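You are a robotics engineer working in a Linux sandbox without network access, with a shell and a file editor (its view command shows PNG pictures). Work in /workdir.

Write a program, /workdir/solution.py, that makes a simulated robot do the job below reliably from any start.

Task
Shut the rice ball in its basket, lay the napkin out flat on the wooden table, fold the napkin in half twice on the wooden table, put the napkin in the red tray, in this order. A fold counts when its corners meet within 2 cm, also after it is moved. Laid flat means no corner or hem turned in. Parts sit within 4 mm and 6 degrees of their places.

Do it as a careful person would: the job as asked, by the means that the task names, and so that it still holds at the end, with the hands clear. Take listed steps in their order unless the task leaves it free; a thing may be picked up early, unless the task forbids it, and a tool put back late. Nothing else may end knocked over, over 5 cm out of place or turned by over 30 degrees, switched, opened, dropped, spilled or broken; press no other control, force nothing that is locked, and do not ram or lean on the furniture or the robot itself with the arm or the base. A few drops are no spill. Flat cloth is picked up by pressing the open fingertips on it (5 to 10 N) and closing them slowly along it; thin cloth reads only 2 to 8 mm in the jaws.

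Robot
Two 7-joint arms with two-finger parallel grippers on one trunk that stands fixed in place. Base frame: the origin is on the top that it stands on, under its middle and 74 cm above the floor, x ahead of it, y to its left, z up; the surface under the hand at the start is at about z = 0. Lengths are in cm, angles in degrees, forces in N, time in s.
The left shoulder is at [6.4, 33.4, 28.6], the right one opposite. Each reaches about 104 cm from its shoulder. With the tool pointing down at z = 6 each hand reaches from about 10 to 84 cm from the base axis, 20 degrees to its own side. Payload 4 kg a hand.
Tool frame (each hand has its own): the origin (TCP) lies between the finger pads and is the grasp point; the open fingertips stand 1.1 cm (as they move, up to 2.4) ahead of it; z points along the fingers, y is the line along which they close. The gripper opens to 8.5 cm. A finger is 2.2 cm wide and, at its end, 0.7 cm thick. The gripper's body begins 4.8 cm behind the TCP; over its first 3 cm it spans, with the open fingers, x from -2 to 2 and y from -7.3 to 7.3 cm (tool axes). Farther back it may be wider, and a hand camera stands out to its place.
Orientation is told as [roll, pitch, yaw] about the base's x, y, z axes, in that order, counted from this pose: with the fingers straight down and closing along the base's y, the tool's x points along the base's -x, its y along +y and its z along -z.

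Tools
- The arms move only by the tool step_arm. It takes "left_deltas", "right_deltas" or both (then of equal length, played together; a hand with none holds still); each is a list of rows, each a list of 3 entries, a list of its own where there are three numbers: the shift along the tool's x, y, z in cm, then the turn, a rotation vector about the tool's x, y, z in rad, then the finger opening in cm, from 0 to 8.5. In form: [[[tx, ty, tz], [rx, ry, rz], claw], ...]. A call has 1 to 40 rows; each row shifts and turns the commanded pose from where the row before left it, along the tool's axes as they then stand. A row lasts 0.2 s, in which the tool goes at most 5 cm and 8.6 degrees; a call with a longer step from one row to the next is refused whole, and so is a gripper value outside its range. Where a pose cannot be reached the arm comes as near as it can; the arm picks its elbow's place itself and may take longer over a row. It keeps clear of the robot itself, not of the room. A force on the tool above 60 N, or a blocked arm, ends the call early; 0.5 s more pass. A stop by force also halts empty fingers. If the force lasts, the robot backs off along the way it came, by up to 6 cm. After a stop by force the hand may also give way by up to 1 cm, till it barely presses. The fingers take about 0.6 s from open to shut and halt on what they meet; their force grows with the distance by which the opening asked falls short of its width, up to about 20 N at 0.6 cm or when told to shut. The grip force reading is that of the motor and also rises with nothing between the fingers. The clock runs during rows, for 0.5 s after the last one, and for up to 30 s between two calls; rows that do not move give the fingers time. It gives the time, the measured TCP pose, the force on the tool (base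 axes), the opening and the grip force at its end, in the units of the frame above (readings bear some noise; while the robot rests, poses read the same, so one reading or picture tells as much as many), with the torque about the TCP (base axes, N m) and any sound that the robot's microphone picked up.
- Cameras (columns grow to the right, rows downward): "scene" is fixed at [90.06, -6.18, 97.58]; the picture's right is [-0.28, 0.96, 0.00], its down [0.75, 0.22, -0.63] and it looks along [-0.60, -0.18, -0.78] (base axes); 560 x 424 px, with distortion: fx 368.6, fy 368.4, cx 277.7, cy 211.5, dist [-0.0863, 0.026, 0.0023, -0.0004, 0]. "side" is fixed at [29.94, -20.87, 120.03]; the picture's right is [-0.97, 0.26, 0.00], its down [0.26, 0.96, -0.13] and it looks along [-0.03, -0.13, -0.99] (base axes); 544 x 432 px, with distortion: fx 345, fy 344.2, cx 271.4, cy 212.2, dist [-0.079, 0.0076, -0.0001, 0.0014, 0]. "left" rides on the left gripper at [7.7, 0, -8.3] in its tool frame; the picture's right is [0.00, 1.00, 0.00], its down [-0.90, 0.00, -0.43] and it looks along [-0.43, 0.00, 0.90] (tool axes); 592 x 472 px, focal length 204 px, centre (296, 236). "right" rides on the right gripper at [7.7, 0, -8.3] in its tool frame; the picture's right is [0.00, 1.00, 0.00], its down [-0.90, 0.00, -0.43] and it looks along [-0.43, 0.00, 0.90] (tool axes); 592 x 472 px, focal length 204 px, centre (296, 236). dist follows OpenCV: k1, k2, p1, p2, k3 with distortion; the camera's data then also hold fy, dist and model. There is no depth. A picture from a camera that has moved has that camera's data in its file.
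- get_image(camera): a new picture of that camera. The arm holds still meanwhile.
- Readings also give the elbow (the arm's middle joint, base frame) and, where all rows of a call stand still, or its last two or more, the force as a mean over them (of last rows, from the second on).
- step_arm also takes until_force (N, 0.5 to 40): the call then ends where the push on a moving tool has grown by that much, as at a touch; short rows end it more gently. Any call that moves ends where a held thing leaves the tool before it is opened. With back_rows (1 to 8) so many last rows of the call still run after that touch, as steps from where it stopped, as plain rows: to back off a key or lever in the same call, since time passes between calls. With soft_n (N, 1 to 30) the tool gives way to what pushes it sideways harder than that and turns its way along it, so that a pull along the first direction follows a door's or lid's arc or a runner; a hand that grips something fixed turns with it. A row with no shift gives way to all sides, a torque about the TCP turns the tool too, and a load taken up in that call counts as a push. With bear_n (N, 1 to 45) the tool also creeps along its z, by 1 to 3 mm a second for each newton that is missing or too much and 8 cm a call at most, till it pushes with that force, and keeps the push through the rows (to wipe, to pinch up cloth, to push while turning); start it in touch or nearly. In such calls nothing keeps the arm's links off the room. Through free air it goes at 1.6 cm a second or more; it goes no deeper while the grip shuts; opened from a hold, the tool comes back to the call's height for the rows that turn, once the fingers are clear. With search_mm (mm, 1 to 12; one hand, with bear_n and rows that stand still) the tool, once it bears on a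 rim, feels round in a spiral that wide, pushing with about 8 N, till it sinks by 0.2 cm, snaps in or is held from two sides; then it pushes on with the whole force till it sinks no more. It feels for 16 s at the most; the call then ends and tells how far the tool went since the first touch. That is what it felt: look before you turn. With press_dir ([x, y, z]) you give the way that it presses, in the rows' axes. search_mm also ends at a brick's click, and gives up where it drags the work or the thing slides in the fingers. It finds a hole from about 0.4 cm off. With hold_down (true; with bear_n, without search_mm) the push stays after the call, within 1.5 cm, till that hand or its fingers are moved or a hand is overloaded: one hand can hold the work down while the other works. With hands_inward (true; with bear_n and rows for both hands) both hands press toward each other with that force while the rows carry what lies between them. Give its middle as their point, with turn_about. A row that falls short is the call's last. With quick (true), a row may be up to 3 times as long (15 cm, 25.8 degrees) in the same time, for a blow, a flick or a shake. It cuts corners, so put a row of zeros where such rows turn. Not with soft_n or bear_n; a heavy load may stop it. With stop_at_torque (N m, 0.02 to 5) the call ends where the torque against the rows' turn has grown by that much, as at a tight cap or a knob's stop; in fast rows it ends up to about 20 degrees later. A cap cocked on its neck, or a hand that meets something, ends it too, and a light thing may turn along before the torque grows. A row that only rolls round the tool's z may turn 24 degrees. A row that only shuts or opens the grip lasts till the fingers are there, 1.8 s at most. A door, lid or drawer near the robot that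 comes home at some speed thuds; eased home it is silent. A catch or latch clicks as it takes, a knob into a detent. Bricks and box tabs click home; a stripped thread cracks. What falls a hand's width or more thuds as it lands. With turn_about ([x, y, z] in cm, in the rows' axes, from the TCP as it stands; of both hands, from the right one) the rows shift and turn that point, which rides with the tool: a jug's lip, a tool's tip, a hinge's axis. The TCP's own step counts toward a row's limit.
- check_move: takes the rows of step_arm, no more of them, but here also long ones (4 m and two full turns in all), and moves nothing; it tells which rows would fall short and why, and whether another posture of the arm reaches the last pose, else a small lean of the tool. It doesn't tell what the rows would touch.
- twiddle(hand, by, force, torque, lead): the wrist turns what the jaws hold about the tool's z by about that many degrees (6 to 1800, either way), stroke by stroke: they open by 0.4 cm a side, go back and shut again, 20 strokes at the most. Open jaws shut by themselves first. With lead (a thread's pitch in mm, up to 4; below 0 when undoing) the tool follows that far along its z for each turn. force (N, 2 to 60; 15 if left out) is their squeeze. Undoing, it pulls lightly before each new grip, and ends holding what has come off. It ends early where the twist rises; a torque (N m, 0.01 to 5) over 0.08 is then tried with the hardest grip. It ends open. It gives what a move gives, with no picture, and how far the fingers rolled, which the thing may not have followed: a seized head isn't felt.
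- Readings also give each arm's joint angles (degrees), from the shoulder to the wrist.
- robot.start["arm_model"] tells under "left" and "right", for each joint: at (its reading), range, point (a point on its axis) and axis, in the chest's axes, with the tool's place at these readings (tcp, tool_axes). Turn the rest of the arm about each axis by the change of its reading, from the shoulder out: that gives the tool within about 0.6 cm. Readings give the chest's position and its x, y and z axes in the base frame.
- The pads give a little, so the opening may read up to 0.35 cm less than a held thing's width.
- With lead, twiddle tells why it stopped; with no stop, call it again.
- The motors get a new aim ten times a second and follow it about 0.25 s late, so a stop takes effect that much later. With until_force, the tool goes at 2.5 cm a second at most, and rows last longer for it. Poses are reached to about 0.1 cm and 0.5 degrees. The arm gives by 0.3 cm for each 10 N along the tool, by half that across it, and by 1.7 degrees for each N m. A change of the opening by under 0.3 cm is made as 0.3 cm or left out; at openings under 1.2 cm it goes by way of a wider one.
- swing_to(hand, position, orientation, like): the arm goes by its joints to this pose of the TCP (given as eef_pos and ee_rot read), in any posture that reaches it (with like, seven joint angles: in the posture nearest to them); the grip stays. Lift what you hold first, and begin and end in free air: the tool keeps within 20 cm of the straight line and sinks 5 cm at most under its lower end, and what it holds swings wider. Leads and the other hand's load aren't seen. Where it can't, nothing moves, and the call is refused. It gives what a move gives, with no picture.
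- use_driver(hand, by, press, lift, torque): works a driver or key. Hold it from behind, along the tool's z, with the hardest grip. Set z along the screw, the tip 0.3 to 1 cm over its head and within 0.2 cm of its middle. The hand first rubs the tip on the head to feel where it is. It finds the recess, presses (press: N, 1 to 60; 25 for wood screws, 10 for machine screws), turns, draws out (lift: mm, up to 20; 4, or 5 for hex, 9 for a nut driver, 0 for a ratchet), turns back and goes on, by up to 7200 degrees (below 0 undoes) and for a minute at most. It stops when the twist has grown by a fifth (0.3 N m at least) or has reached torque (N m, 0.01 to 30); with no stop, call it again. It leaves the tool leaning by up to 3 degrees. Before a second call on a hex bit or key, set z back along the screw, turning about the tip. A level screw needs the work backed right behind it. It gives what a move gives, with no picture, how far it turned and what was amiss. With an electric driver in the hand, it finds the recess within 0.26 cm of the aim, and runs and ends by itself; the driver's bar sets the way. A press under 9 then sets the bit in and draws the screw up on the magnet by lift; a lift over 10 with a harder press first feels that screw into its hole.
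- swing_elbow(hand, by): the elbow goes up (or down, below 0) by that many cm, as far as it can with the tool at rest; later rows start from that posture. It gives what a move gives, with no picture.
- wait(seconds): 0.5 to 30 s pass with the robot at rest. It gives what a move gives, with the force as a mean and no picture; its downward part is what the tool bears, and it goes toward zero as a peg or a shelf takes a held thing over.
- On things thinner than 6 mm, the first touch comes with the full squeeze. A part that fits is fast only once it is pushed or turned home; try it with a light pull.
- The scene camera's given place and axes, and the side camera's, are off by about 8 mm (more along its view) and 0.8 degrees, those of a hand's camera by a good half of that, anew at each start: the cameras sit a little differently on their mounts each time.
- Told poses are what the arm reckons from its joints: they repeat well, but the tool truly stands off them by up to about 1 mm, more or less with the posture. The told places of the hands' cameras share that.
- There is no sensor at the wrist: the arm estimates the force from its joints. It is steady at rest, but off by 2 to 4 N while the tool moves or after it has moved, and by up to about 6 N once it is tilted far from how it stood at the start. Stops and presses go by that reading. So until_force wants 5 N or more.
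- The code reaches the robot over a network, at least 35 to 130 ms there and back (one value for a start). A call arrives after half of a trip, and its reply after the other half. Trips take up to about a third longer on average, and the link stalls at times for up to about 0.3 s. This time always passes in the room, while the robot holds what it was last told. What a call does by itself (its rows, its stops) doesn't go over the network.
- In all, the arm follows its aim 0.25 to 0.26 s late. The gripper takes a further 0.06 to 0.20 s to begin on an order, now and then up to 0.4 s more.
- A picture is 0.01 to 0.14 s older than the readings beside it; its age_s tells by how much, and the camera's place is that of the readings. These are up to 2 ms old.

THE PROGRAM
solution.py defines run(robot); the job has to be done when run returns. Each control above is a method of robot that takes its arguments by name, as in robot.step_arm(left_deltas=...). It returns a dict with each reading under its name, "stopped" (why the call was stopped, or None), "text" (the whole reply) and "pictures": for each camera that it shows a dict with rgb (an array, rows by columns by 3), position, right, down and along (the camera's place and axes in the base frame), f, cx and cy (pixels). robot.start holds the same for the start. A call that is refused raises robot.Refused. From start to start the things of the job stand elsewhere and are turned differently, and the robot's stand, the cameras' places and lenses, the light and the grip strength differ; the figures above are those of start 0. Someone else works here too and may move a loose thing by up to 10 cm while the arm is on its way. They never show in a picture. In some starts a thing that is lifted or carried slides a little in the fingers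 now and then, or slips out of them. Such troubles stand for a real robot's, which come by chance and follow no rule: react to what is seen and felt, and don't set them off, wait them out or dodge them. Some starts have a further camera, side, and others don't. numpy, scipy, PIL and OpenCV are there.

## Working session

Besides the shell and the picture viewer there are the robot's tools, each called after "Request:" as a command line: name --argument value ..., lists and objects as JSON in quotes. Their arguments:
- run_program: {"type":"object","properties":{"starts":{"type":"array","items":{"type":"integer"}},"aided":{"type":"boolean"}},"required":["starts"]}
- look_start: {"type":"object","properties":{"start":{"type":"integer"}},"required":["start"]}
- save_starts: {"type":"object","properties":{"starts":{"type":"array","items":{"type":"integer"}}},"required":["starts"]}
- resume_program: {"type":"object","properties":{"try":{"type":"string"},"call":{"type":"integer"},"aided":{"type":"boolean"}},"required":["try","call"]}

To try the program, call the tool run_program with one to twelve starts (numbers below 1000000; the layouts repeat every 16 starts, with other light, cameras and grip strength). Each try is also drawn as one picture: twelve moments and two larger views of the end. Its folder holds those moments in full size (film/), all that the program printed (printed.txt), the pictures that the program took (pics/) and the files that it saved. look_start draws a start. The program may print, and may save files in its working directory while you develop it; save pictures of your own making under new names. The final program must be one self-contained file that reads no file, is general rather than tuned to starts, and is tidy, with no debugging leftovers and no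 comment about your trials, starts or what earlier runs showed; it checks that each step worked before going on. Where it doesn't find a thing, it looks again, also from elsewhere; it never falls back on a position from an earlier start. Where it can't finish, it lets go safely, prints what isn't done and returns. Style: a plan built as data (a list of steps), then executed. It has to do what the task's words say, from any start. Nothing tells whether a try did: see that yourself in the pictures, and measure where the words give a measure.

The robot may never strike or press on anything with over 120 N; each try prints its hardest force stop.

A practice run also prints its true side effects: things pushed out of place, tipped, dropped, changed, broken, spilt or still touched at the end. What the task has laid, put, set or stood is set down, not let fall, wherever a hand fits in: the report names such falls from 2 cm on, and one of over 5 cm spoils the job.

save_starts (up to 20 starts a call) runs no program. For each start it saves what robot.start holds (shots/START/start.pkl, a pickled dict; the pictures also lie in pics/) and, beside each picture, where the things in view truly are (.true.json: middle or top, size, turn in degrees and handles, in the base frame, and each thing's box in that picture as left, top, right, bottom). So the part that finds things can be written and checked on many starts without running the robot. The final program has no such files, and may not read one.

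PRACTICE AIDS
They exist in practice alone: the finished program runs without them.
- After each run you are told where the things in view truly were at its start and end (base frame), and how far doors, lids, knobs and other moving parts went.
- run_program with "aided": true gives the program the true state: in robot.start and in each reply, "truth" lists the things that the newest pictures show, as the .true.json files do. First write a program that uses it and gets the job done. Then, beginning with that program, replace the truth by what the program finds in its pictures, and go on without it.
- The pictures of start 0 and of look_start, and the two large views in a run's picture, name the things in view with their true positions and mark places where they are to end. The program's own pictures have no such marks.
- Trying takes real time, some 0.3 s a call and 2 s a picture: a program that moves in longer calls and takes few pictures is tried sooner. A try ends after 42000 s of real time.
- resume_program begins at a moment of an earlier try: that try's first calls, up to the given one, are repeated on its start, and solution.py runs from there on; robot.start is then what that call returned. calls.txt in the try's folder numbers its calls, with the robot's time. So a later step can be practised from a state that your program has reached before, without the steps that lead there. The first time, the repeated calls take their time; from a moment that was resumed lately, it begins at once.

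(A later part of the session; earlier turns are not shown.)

View /workdir/v/m1.png

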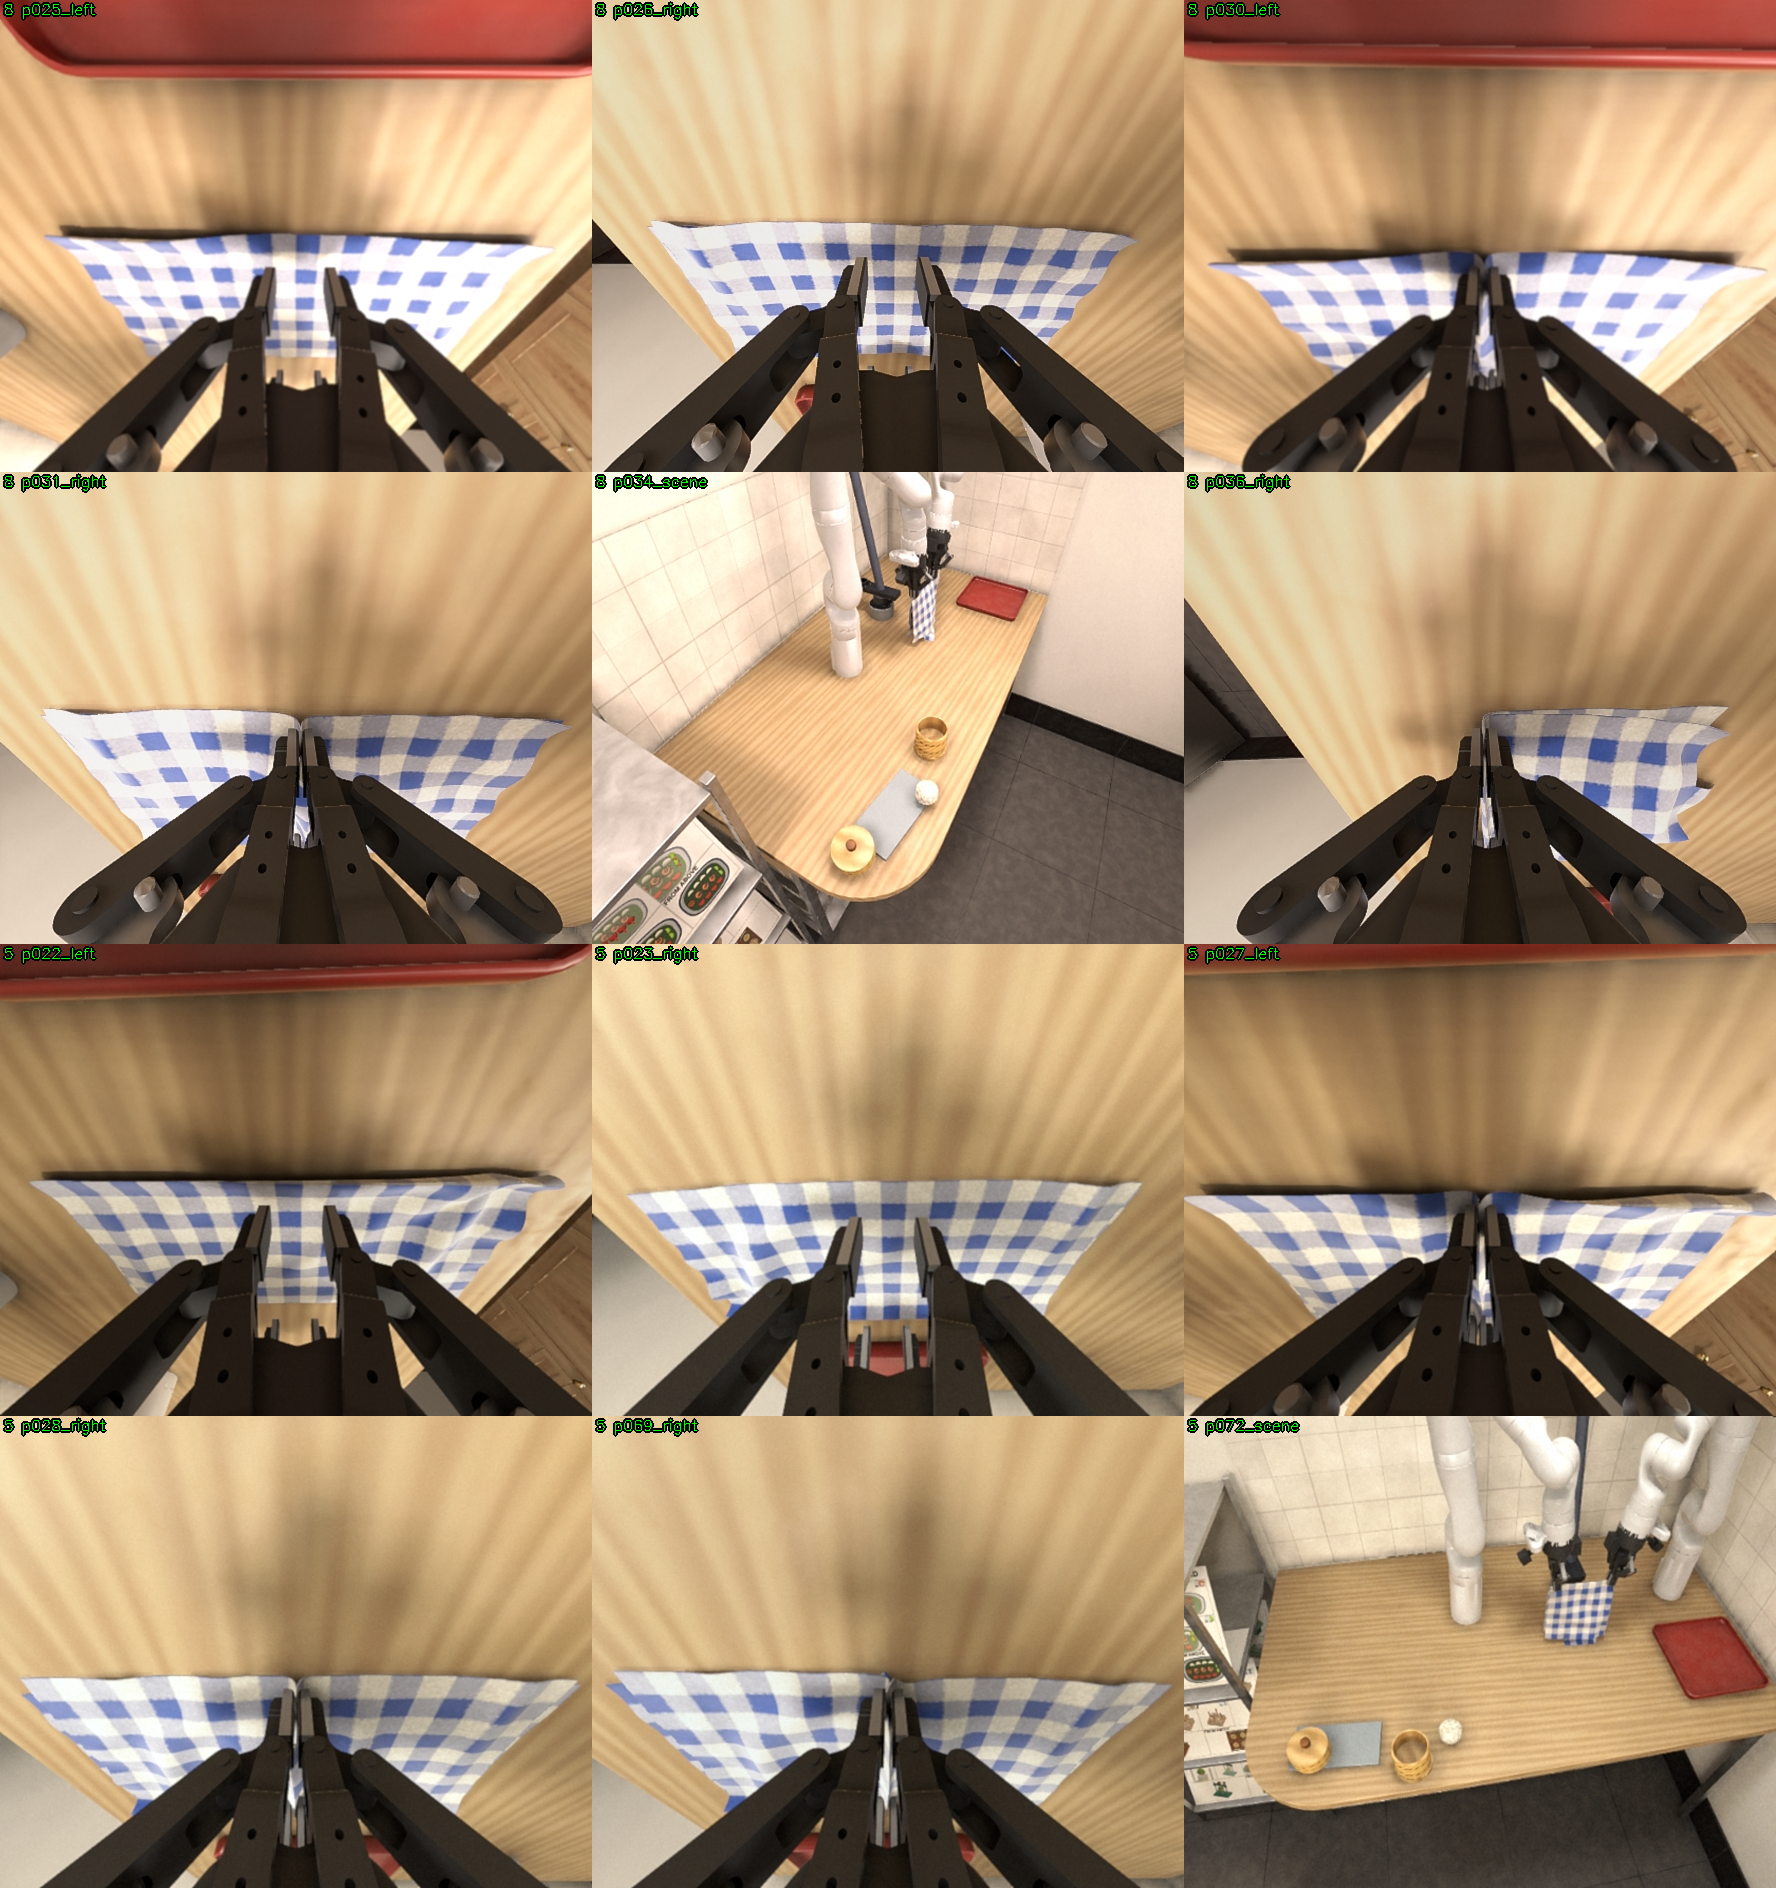

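```bash
cd /workdir; ls src dev runs; wc -l src/*.py dev/*.py
```

```text
dev:
arm.py
build.sh
draw.py
e1.py
e10.py
e11.py
e2.py
e3.py
e4.py
e5.py
e6.py
e7.py
e8.py
e9.py
hooks.py
k0.py
k1.py
lg.sh
mock.py
pm.py
sum.sh
t1.py
t2.py
t3.py
t4.py
t5.py
t6.py
vis0.py
x0.py

runs:
002_start0
003_start0
003_start1
003_start2
003_start3
004_start0
005_start0
005_start1
005_start10
005_start3
005_start5
005_start6
005_start7
005_start8
006_start0
007_start0
007_start1
007_start10
007_start12
007_start13
007_start14
007_start15
007_start3
007_start5
007_start6
007_start7
007_start8
008_start0
008_start1
008_start10
008_start11
008_start2
008_start3
008_start4
008_start5
008_start6
008_start7
008_start8
008_start9
009_start0
009_start5
009_start6
009_start9
010_start16
010_start17
010_start18
010_start19
010_start22
010_start23
010_start24
010_start25
010_start26
010_start27
010_start28
010_start29
011_start5
012_start8
013_start5
014_start8
015_start8
016_start5

src:
10_geometry.py
20_rig.py
30_views.py
32_things_view.py
35_cloth_view.py
36_weave_view.py
50_cloth_hands.py
    84 src/10_geometry.py
   217 src/20_rig.py
   143 src/30_views.py
    98 src/32_things_view.py
    87 src/35_cloth_view.py
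    80 src/36_weave_view.py
   122 src/50_cloth_hands.py
     2 dev/arm.py
    15 dev/draw.py
    22 dev/e1.py
    52 dev/e10.py
    68 dev/e11.py
    16 dev/e2.py
    27 dev/e3.py
    43 dev/e4.py
    18 dev/e5.py
    33 dev/e6.py
    33 dev/e7.py
    35 dev/e8.py
    36 dev/e9.py
    40 dev/hooks.py
   121 dev/k0.py
   191 dev/k1.py
    52 dev/mock.py
    15 dev/pm.py
     8 dev/t1.py
    15 dev/t2.py
    11 dev/t3.py
    17 dev/t4.py
    18 dev/t5.py
    12 dev/t6.py
    92 dev/vis0.py
   137 dev/x0.py
  1960 total
```

```bash
cd /workdir; cat src/10_geometry.py src/20_rig.py
```

```text
from collections import namedtuple

import cv2
import numpy as np
from scipy.ndimage import gaussian_filter1d, maximum_filter1d
from scipy.optimize import least_squares
from scipy.spatial.transform import Rotation

# ---------------------------------------------------------------- geometry

HANDS = ("left", "right")
TOOL_DOWN = np.diag([-1.0, 1.0, -1.0])
CAMERA_ON_TOOL = np.array([7.7, 0.0, -8.3])
WRIST_TO_TCP = 31.0
SHUT_TIP = 2.45          # how far the shut fingertips stand ahead of the TCP
FINGER_WIDTH = 2.2
FINGER_THICKNESS = 0.7


class Failed(Exception):
    """A step cannot be finished."""


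def unit(v):
    v = np.asarray(v, float)
    return v / (np.linalg.norm(v) + 1e-12)


def dist(a, b):
    return float(np.linalg.norm(np.asarray(a, float) - np.asarray(b, float)))


def heading(v):
    return float(np.degrees(np.arctan2(v[1], v[0])))


def toward(degrees):
    return np.array([np.cos(np.radians(degrees)), np.sin(np.radians(degrees))])


def left_of(v):
    return np.array([-v[1], v[0]])


def cross(a, b):
    return a[..., 0] * b[..., 1] - a[..., 1] * b[..., 0]


def wrap(angle, period=360.0):
    return (angle + period / 2) % period - period / 2


class Pose(namedtuple("Pose", "p yaw lean")):
    """TCP place, heading, and the fingers' lean as a level vector in degrees."""

    @property
    def axes(self):
        tip = Rotation.from_rotvec([self.lean[1], -self.lean[0], 0.0], degrees=True)
        return (tip * Rotation.from_euler("z", self.yaw, degrees=True)).as_matrix() @ TOOL_DOWN

    @property
    def camera(self):
        return self.p + self.axes @ CAMERA_ON_TOOL

    @property
    def tips(self):
        return self.p + self.axes[:, 2] * SHUT_TIP

    def shifted(self, xy=(0.0, 0.0), z=0.0):
        return self._replace(p=self.p + np.r_[xy, z])

    def at_height(self, z):
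        return self._replace(p=np.r_[self.p[:2], z])


def pose(xy, z, yaw, lean=(0.0, 0.0)):
    return Pose(np.r_[np.asarray(xy, float)[:2], z], float(yaw), np.asarray(lean, float))


def tip_pose(xy, height, yaw, lean=(0.0, 0.0)):
    """The pose that has the shut fingertips over xy, that high above the table."""
    at = pose(xy, height, yaw, lean)
    edge = FINGER_WIDTH / 2 * abs(at.axes[2, 0]) + FINGER_THICKNESS * abs(at.axes[2, 1])
    return at._replace(p=at.p - at.axes[:, 2] * SHUT_TIP + [0.0, 0.0, edge])


# ---------------------------------------------------------------- the arms

class Arm:
    """Kinematics of one arm, from the model that the robot reports."""

    def __init__(self, start, hand):
        model = start["arm_model"][hand]
        origin, frame = np.array(start["chest position"]), np.array(start["chest axes"])
        self.zero = np.array(model["at"], float)
        self.points = origin + np.array(model["point"]) @ frame
        self.axes = np.array([unit(a) for a in np.array(model["axis"]) @ frame])
        self.tcp = origin + np.array(model["tcp"]) @ frame
        self.tool = (np.array(model["tool_axes"]) @ frame).T
        self.base = self.points[0, :2]
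        self.shoulder = np.r_[self.base, self.points[1, 2]]

    def forward(self, joints):
        turn, shift = np.eye(3), np.zeros(3)
        steps = Rotation.from_rotvec(self.axes * (joints - self.zero)[:, None], degrees=True)
        for step, point in zip(steps.as_matrix(), self.points):
            shift = shift + turn @ (point - step @ point)
            turn = turn @ step
        return turn @ self.tcp + shift, turn @ self.tool

    def bearing(self, p):
        return heading(np.asarray(p)[:2] - self.base)

    def unwind(self, at):
        """The same pose, its heading counted within the range of the last joint."""
        bearing = self.bearing(at.p - at.axes[:, 2] * WRIST_TO_TCP)
        return at._replace(yaw=bearing + (at.yaw - bearing) % 360.0)

    def wrist_room(self, at):
        """Degrees left before the last joint's stop; the heading is taken as it is counted."""
        bearing = self.bearing(at.p - at.axes[:, 2] * WRIST_TO_TCP)
        return 175.0 - abs(at.yaw - bearing - 180.0)

    def stretch(self, at):
        return dist(at.p - at.axes[:, 2] * WRIST_TO_TCP, self.shoulder)

    def upright_posture(self, at):
        """Joint angles for a pose with the elbow straight above the line to the hand."""
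        at = self.unwind(at)
        sense = self.axes[0, 2]
        bearing = self.bearing(at.p)
        guess = [sense * bearing, 25.0, 95.0, 0.0, 60.0, sense * (at.yaw - bearing - 180.0)]
        goal = at.axes

        def miss(free):
            p, axes = self.forward(np.insert(free, 2, 0.0))
            return np.r_[p - at.p, 20.0 * Rotation.from_matrix(axes @ goal.T).as_rotvec()]

        return np.insert(least_squares(miss, guess, max_nfev=30).x, 2, 0.0)


class Rig:
    """Moves the hands through poses in the base frame and keeps the last readings."""

    def __init__(self, robot):
        self.robot = robot
        self.state = robot.start
        self.arms = {h: Arm(robot.start, h) for h in HANDS}
        self.asked = {h: min(8.5, self.gap(h)) if self.gap(h) > 1.0 else 0.0 for h in HANDS}
        self.mounts = {h: np.zeros(6) for h in HANDS}

    def gap(self, hand):
        return self.state[hand + "_finger_gap"]

    def force(self, hand):
        return np.array(self.state.get(hand + "_mean force", self.state[hand + "_force"]))

    def pose(self, hand):
        turn = Rotation.from_euler("xyz", self.state[hand + "_ee_rot"], degrees=True)
        down = turn.apply([0.0, 0.0, -1.0])
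        lean = unit(down[:2]) * np.degrees(np.arccos(np.clip(-down[2], -1.0, 1.0)))
        level = Rotation.from_rotvec([lean[1], -lean[0], 0.0], degrees=True).inv() * turn
        at = Pose(np.array(self.state[hand + "_eef_pos"], float), heading(level.apply([1, 0, 0])), lean)
        arm = self.arms[hand]
        counted = arm.bearing(at.p) + 180.0 + arm.axes[0, 2] * self.state[hand + "_joint angles"][6]
        return at._replace(yaw=counted + wrap(at.yaw - counted))

    def picture(self, camera):
        picture = self.robot.get_image(camera=camera)["pictures"][camera]
        return remounted(picture, self.mounts[camera]) if camera in HANDS else picture

    def wait(self, seconds):
        self.state = self.robot.wait(seconds=seconds)

    def play(self, rows, **options):
        """Runs rows for one or both hands; tells whether they ran without a stop."""
        count = len(next(iter(rows.values())))
        for i in range(0, count, 40):
            part = {h + "_deltas": r[i:i + 40] for h, r in rows.items()}
            self.state = self.robot.step_arm(**part, **options)
            if self.state["stopped"]:
                return False
        return True

    def fingers(self, hands, gaps, **options):
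        """Steps the fingers through the given openings with the hands at rest."""
        for hand in hands:
            self.asked[hand] = float(gaps[-1])
        rows = [[[0.0] * 3, [0.0] * 3, float(g)] for g in gaps]
        return self.play({h: rows for h in hands}, **options)

    def rows(self, ways, speed):
        """Rows along waypoints, in step for all hands given and eased at both ends."""
        knots = {h: np.array([np.r_[w.p, w.yaw, w.lean] for w in [self.pose(h), *map(self.arms[h].unwind, way)]])
                 for h, way in ways.items()}
        legs = 1e-3
        for k in knots.values():
            d = np.diff(k, axis=0)
            shift = np.linalg.norm(d[:, :3], axis=1) / speed
            turn = np.linalg.norm(d[:, 3:], axis=1) / 8.0
            legs = np.maximum(legs, np.maximum(shift, turn))
        marks = np.r_[0.0, np.cumsum(legs)]
        count = 1
        while True:
            pace = np.minimum(np.minimum(np.arange(count), np.arange(count)[::-1]) + 1, 3) / 3.0
            if pace.sum() >= marks[-1]:
                break
            count += 1
        along = np.r_[0.0, np.cumsum(pace)] / pace.sum() * marks[-1]
        rows = {}
        for hand, k in knots.items():
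            line = np.array([np.interp(along, marks, column) for column in k.T]).T
            poses = [Pose(v[:3], v[3], v[4:]) for v in line]
            rows[hand] = [[(a.axes.T @ (b.p - a.p)).tolist(),
                           Rotation.from_matrix(a.axes.T @ b.axes).as_rotvec().tolist(),
                           self.asked[hand]] for a, b in zip(poses, poses[1:])]
        return rows

    def arrived(self, hand, goal):
        now = self.pose(hand)
        return dist(now.p, goal.p) < 1.0 and np.trace(now.axes.T @ goal.axes) > 2.99

    def sweep(self, ways, speed=4.0, gap=None, **options):
        """Moves through waypoints (speed in cm a row); tells whether the hands arrived."""
        if gap is not None:
            self.asked.update({h: float(gap) for h in ways})
        self.play(self.rows(ways, speed), **options)
        return all(self.arrived(h, way[-1]) for h, way in ways.items())

    def go(self, hand, *way, **options):
        return self.sweep({hand: way}, **options)

    def elbow_sag(self, hand):
        """How far the elbow stands off the upright plane through shoulder and wrist."""
        arm, now = self.arms[hand], self.pose(hand)
        out = unit((now.p - now.axes[:, 2] * WRIST_TO_TCP)[:2] - arm.base)
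        return abs(cross(out, np.array(self.state[hand + "_elbow"][:2]) - arm.base))

    def raise_elbow(self, hand):
        if self.elbow_sag(hand) > 9.0:
            self.state = self.robot.swing_elbow(hand=hand, by=20.0)

    def travel(self, hand, goal, gap=None, over=14.0):
        """Takes an empty hand to a pose through free air, with its elbow upright."""
        arm, now = self.arms[hand], self.pose(hand)
        goal = arm.unwind(goal)
        top = goal.at_height(max(goal.p[2], over))
        way = [now.at_height(over)] if now.p[2] < over - 1.0 else []
        if abs(top.yaw - now.yaw) > 100.0 or self.elbow_sag(hand) > 12.0:
            if way:
                self.go(hand, *way)
            way = []
            turn = Rotation.from_matrix(top.axes @ TOOL_DOWN).as_euler("xyz", degrees=True)
            try:
                self.state = self.robot.swing_to(hand=hand, position=top.p.tolist(), orientation=turn.tolist(),
                                                 like=arm.upright_posture(top).tolist())
            except self.robot.Refused:
                pass
        return self.go(hand, *way, top, goal, speed=4.8, gap=gap)

    def travel_all(self, goals, gap=None, over=10.0):
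        """Takes empty hands to their poses: together where the way is plain, else one after the other."""
        goals = {h: self.arms[h].unwind(g) for h, g in goals.items()}
        plain = all(abs(g.yaw - self.pose(h).yaw) <= 100.0 and self.elbow_sag(h) <= 12.0 for h, g in goals.items())
        if plain and len(goals) > 1:
            ways = {h: [at.at_height(max(over, at.p[2])) for at in (self.pose(h), g)] + [g] for h, g in goals.items()}
            if self.sweep(ways, 4.8, gap=gap):
                return True
        return all([self.travel(h, g, gap=gap, over=over) for h, g in goals.items()])

    def rise(self, hands, by=9.0):
        self.sweep({h: [self.pose(h).shifted(z=by)] for h in hands})

    def pick_yaw(self, hand, xy, yaw, turn=0.0, end=None):
        """The heading or its opposite, whichever leaves the wrist room, also after a turn and a move to end."""
        arm, now = self.arms[hand], self.pose(hand).yaw

        def worth(choice):
            first = arm.unwind(pose(xy, 5.0, choice))
            last = pose(xy if end is None else end, 5.0, first.yaw + turn)
            return min(arm.wrist_room(first), arm.wrist_room(last), 45.0) - 0.05 * abs(first.yaw - now), first.yaw

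        return max(worth(yaw), worth(yaw + 180.0))[1]

    def reachable(self, hand, xy, height, yaw, lean=(0.0, 0.0), beyond=(0.0, 0.0)):
        """A fingertip pose that leans, if need be, to keep the wrist off the arm's own column."""
        arm = self.arms[hand]
        way = toward(yaw) * np.sign((arm.base - np.asarray(xy)[:2]) @ toward(yaw))
        for extra in range(0, 31, 2):
            at = tip_pose(xy, height, yaw, np.asarray(lean) + way * extra)
            if min(arm.stretch(at), arm.stretch(at.shifted(beyond))) > 25.5:
                break
        return at

    def look_pose(self, hand, xy, height, yaw=None, lean=8.0):
        """The pose that has the hand's camera at that height over xy."""
        if yaw is None:
            bearing = self.arms[hand].bearing(xy)
            yaw = np.clip(self.pose(hand).yaw, bearing + 50.0, bearing + 310.0)
        at = pose(xy, height, yaw, -lean * toward(yaw))
        return at._replace(p=at.p - at.axes @ CAMERA_ON_TOOL)
```

```bash
cd /workdir; cat src/50_cloth_hands.py dev/e10.py dev/hooks.py dev/build.sh
```

```text
# ---------------------------------------------------------------- handling cloth

EMPTY, JAMMED = 0.08, 0.45      # the jaws read less with no cloth, and more with a crumple in them

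# The opening at the start of a pinch, how hard the fingertips bear on the cloth, and the steps in which they close.
Pinch = namedtuple("Pinch", "opening press step")
DEEP = Pinch(5.0, 9.0, 0.6)
FINE = Pinch(3.2, 13.0, 0.33)


def holding(rig, hands):
    return all(rig.gap(h) > EMPTY for h in hands)


def hover(rig, grips, opening):
    return rig.travel_all({h: g.shifted(z=2.5) for h, g in grips.items()}, gap=opening)


def touch_down(rig, grips, opening):
    """Brings the fingertips just above the cloth; gives what each hand's force reads there."""
    shorter = 1.3 * (opening / 8.5) ** 3
    rig.sweep({h: [g.shifted(z=0.4 - shorter)] for h, g in grips.items()}, 2.5, gap=opening)
    return {h: float(np.clip(rig.force(h)[2], -2.0, 5.0)) for h in grips}


def pinch(rig, grips, kind):
    """From just above: presses the open fingertips on the cloth and closes them along it."""
    bias = touch_down(rig, grips, kind.opening)
    for hands in [list(grips)] if np.ptp(list(bias.values())) < 3.0 else [[h] for h in grips]:
        force = kind.press + float(np.mean([bias[h] for h in hands]))
        rig.fingers(hands, [kind.opening] * 5, bear_n=force)
        if not rig.fingers(hands, [*np.arange(kind.opening - kind.step, 1.19, -kind.step), 0.0], bear_n=force):
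            rig.fingers(hands, [0.0], bear_n=force)
    log('   PINCH', [rig.gap(h) for h in grips], 'bias', list(bias.values())); nap('pinched')  #DEV
    return holding(rig, grips)


def stroke(rig, spots, shift):
    """Presses the fingertips lightly on the cloth and draws it along the table."""
    hover(rig, spots, 2.0)
    force = 4.0 + float(np.mean(list(touch_down(rig, spots, 2.0).values())))
    rig.fingers(spots, [2.0] * 3, bear_n=force)
    rig.play(rig.rows({h: [rig.pose(h).shifted(shift)] for h in spots}, 1.5), bear_n=force)
    rig.rise(spots, 6.0)
    nap('stroked')  #DEV


def spread(rig, ways, opening):
    """Undoes a pinch: opens the jaws while they bear on the cloth, one fingertip staying and one going its way."""
    rig.fingers(ways, [0.0] * 4, bear_n=4.0)
    gaps = [*np.linspace(1.3, opening, 7), opening, opening, opening]
    shifts = [*np.diff([0.0, *gaps[:7]]) / 2, 0.5, 0.5, 0.5]
    rig.asked.update({h: opening for h in ways})
    rig.play({h: [[(rig.pose(h).axes.T @ np.r_[way * shift, 0.0]).tolist(), [0.0] * 3, float(gap)]
                  for gap, shift in zip(gaps, shifts)] for h, way in ways.items()}, bear_n=4.0)
    nap('spread')  #DEV


def let_go(rig, hands):
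    rig.fingers(hands, [2.0, 4.0])
    rig.rise(hands)


class Pair:
    """Both hands, with the cloth hanging from the line between them.

    The line's heading runs from the left hand to the right one; turns tells by how
    much each hand must turn till its grip lies along that line.
    """

    def __init__(self, rig, splay=0.0, turns=None):
        self.rig, self.splay = rig, splay
        self.measure()
        self.yaws = {h: rig.pose(h).yaw - self.line + (turns[h] if turns else 0.0) for h in HANDS}

    def measure(self):
        a, b = (self.rig.pose(h).tips for h in HANDS)
        self.middle, self.height = (a + b)[:2] / 2, (a + b)[2] / 2
        self.line, self.width = wrap(heading(b - a) + 90.0) - 90.0, dist(a, b)

    def poses(self, middle, height, line=None, width=None, pitch=0.0, beyond=(0.0, 0.0)):
        line, width = self.line if line is None else line, width or self.width
        along = toward(line)
        return {h: self.rig.reachable(h, middle - side * along * width / 2, height, line + self.yaws[h],
                                      side * along * self.splay + left_of(along) * pitch, beyond)
                for h, side in zip(HANDS, (1, -1))}

    def sweep(self, stations, speed, **options):
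        arrived = self.rig.sweep({h: [poses[h] for poses in stations] for h in HANDS}, speed, **options)
        self.measure()
        return arrived

    def hang(self, middle, height, line, width):
        """Lifts the cloth and carries it to where it is to be laid from."""
        stations = [{h: self.rig.pose(h).shifted(z=0.12 * height) for h in HANDS}]
        for moved, risen, widened in ((0.3, 0.6, 0.5), (0.7, 0.95, 1.0), (1.0, 1.0, 1.0)):
            stations.append(self.poses(self.middle + (middle - self.middle) * moved, height * risen,
                                       self.line + (line - self.line) * moved,
                                       self.width + (width - self.width) * widened))
        arrived = self.sweep(stations, 3.5)
        for hand in HANDS:
            self.rig.raise_elbow(hand)
        nap('hung')  #DEV
        return arrived

    def tighten(self, most):
        """Draws the hands apart till the cloth is taut between them."""
        self.sweep([self.poses(self.middle, self.height, width=most)], 0.4, until_force=6.0)
        log('   TIGHT to', self.width, 'most', most, str(self.rig.state['stopped'])[:30], [self.rig.gap(h) for h in HANDS])  #DEV
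        if self.rig.state["stopped"]:
            self.width -= 1.0

    def lay(self, way, run, end=0.3, pitch=0.0, speed=3.0, beyond=(0.0, 0.0)):
        """Brushes the hanging hem over the table and lays the rest down after it, to the line's left (1) or right."""
        ahead, top = left_of(toward(self.line)) * way, self.height
        path = ((5.0, top - 2.8, 0.0), ((run + 3.5) / 2, (top + end) / 2 - 0.3, 0.5), (run - 1.5, end + 2.2, 1.0), (run, end, 1.0))
        arrived = self.sweep([self.poses(self.middle + ahead * gone, height, pitch=way * pitch * share, beyond=beyond)
                              for gone, height, share in path], speed)
        nap('laid')  #DEV
        return arrived

import pickle
def fix_start(robot):
    if 'arm_model' not in robot.start:
        robot.start=dict(robot.start,arm_model=ARM_MODEL)
def see(rig,hand,centre,half,name,front,rim):
    v=TopView(rig.picture(hand),centre,half); g=v.grid
    cl=Cloth.find(v,(g[...,0]<front+.5)&(g[...,1]<rim)); nap(name)
    cv2.imwrite(name+'.png',draw(cl,own())); return cl
def overview(rig,centre,name,front,rim,height=43,half=26):
    rig.travel_all({'left':pose([38,26],24,float(np.clip(rig.pose('left').yaw,40,290))),'right':rig.look_pose('right',centre,height)})
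    return see(rig,'right',centre,half,name,front,rim)
def crease(cl,axis):
    w=Weave(cl); o=w.on_cloth(cl.outline[::3]); lo,hi=np.percentile(o,[8,92],axis=0); mid=(lo+hi)/2; k=1-axis
    snapped=(np.round(mid[k]/CHECK-.5)+.5)*CHECK; near=o[abs(o[:,k]-snapped)<2.5][:,axis]
    marks=np.zeros((2,2)); marks[:,k]=snapped; marks[:,axis]=near.min()+2.0,near.max()-2.0
    log('   CREASE mid',mid[k],'snapped',snapped,'n',len(w.marks),'len',marks[1,axis]-marks[0,axis]); return w.on_table(marks),marks[1,axis]-marks[0,axis]
def drape(rig,a,b,length,splay,line,start,way,run,lead,K=FINE,force=False):
    e=unit(b-a); G={}; ahead=left_of(e)*way
    for h,p,k in (('left',a,1),('right',b,-1)):
        yaw=heading(e*k) if splay else rig.pick_yaw(h,p,heading(e))
        G[h]=rig.reachable(h,p,0,yaw,e*k*splay)
    hover(rig,G,K.opening)
    for h in HANDS:
        off=crease_offset(rig.picture(h),rig.pose(h),0.); log('   HOVER',h,float(off@ahead))
        G[h]=G[h].shifted(rig.pose(h).tips[:2]-G[h].tips[:2]+off-ahead*lead)
    pinch(rig,G,K)
    err={h:float(crease_offset(rig.picture(h),rig.pose(h),1.6)@ahead-lead) for h in HANDS}; log('   ERR',[round(err[h],2) for h in HANDS],[rig.gap(h) for h in HANDS])
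    if not force and any(abs(err[h])>.35 or not EMPTY<rig.gap(h)<.6 for h in HANDS):
        rig.rise(HANDS,.5); rig.fingers(HANDS,[3.]); rig.rise(HANDS,4)
        stroke(rig,{h:g.shifted(-ahead*11) for h,g in G.items()},-ahead*5); return False
    pr=Pair(rig,splay); log('   WIDTH',pr.width,'cloth',length)
    pr.hang(np.array(start,float),NAPKIN/2-K.opening/2+2.4,line,min(max(pr.width,length),pr.width+1)+.1); rig.wait(1.0); nap('still'); rig.picture('scene')
    pr.lay(way,run,.4,0,2.2); d=left_of(toward(pr.line))*way; rig.picture('right'); rig.picture('left')
    rig.fingers(HANDS,[1.5]); nap('opened')
    rig.sweep({h:[rig.pose(h).shifted(d*1.5,1.5),rig.pose(h).shifted(d*3,5),rig.pose(h).shifted(d*3,12)] for h in HANDS},2.5,gap=2.5); return True
def mismatch(tag):
    oc=own(); log('   MISS',tag,sorted(round(dist(oc[i],oc[j]),1) for i in range(4) for j in range(i)),'top',TRUTH['napkin']['top_z'])
def run(robot):
    robot=Spy(robot); rig=Rig(robot); T=TRUTH
    rig.picture('scene'); tb=T['wooden table']['top']; front=tb[0]+39; rim=tb[1]+69.5-27.2
    C=lambda:np.array(T['napkin']['centre'][:2]); cl=see(rig,'right',C(),26,'f0',front,rim); end=min(rim-7,10)
    for k in range(3):
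        (a,b),n=crease(cl,0); ok=drape(rig,a,b,n,0,0,[front-21,end-24],1,24,0.,force=k==2)
        cl=overview(rig,C(),'f1',front,rim)
        if ok: break
    mismatch('fold1')
    for k in range(3):
        (b,a),n=crease(cl,1); ok=drape(rig,a,b,n,8,-90,[19,-4],1,24,0.,force=k==2)
        cl=overview(rig,C(),'f2',front,rim,*((30,15) if ok else ()))
        if ok: break
    mismatch('fold2'); log('real',_time.time()-robot.t0)


# ---- dev overlay
import time as _time, json as _json, builtins as _b
_LOG=open('log.txt','a')
def log(*a):
    _LOG.write(' '.join(str(np.round(x,1).tolist()) if isinstance(x,np.ndarray) else ('%.2f'%x if isinstance(x,float) else str(x)) for x in a).replace(', ',',')+'\n'); _LOG.flush()
TRUTH={}
class Spy:
    def __init__(s,r):
        s.r=r; s.Refused=r.Refused; s.start=s.last=r.start; s.n=0; s.t0=_time.time(); s.keep(r.start)
    def keep(s,o):
        for x in o.get('truth') or []: TRUTH[x['name']]=x
    def __getattr__(s,name):
        f=getattr(s.r,name)
        def call(**kw):
            s.n+=1
            try: o=f(**kw)
            except s.Refused as e:
                log('#%d'%s.n,name,'REFUSED',str(e)[:200]); raise
            s.keep(o)
            if name=='get_image':
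                p=o['pictures'][kw['camera']]
                cv2.imwrite('p%03d_%s.png'%(s.n,kw['camera']),p['rgb'][...,::-1])
                _json.dump({'cam':{k:(v.tolist() if isinstance(v,np.ndarray) else v) for k,v in p.items() if k!='rgb'},'truth':TRUTH,'state':{k:v for k,v in getattr(s,'last',s.start).items() if k.startswith(('left_','right_'))}},open('p%03d_%s.json'%(s.n,kw['camera']),'w'))
                log('#%d'%s.n,'pic',kw['camera'])
            elif name!='check_move':
                s.last=o
                hs=[h for h in HANDS if h+'_deltas' in kw or kw.get('hand')==h]
                extra=[l for l in o['text'].split('\n') if not l.startswith(('left_','right_','chest','time_s','left joints','right joints'))]
                log('#%d t=%.1f %s'%(s.n,o['time_s'],name[:5]),*['%s %s %s g%.2f/%.0f F%s el%s j7=%.0f'%(h[0].upper(),np.round(o[h+'_eef_pos'],1).tolist(),np.round(o[h+'_ee_rot']).astype(int).tolist(),o[h+'_finger_gap'],o[h+'_grasp_force'],np.round(o[h+'_force']).astype(int).tolist(),np.round(o[h+'_elbow']).astype(int).tolist(),o[h+'_joint angles'][6]) for h in hs],'!! '+' / '.join(extra)[:260] if extra else '')
            return o
        return call
def nap(tag=''):
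    n=TRUTH.get('napkin')
    if n: log('   NAP',tag,n['own_corners'],n['lies_open'],'top',n['top_z'])
def own(): return np.array(TRUTH['napkin']['own_corners'],float)
LAY=[[42.8, -52.2], [45.5, -45.8], [43.6, -55.7], [45.6, -49.8], [45.1, -48.1], [50.1, -52.0], [46.8, -57.5], [46.9, -50.3], [43.1, -49.0], [47.6, -50.3], [46.6, -53.7], [43.1, -51.7], [50.1, -47.3], [44.1, -49.5], [44.6, -47.0], [50.4, -50.7]]
def layout():
    return int(np.argmin(np.linalg.norm(np.array(LAY)-TRUTH['rice basket']['centre'][:2],axis=1)))
#!/bin/bash
# build.sh [experiment files]: src parts + dev hooks + experiment
cd /workdir; cat src/*.py dev/hooks.py dev/draw.py dev/arm.py "$@" > solution.py; python3 -m py_compile solution.py && python3 -m pyflakes solution.py 2>/dev/null | head
```

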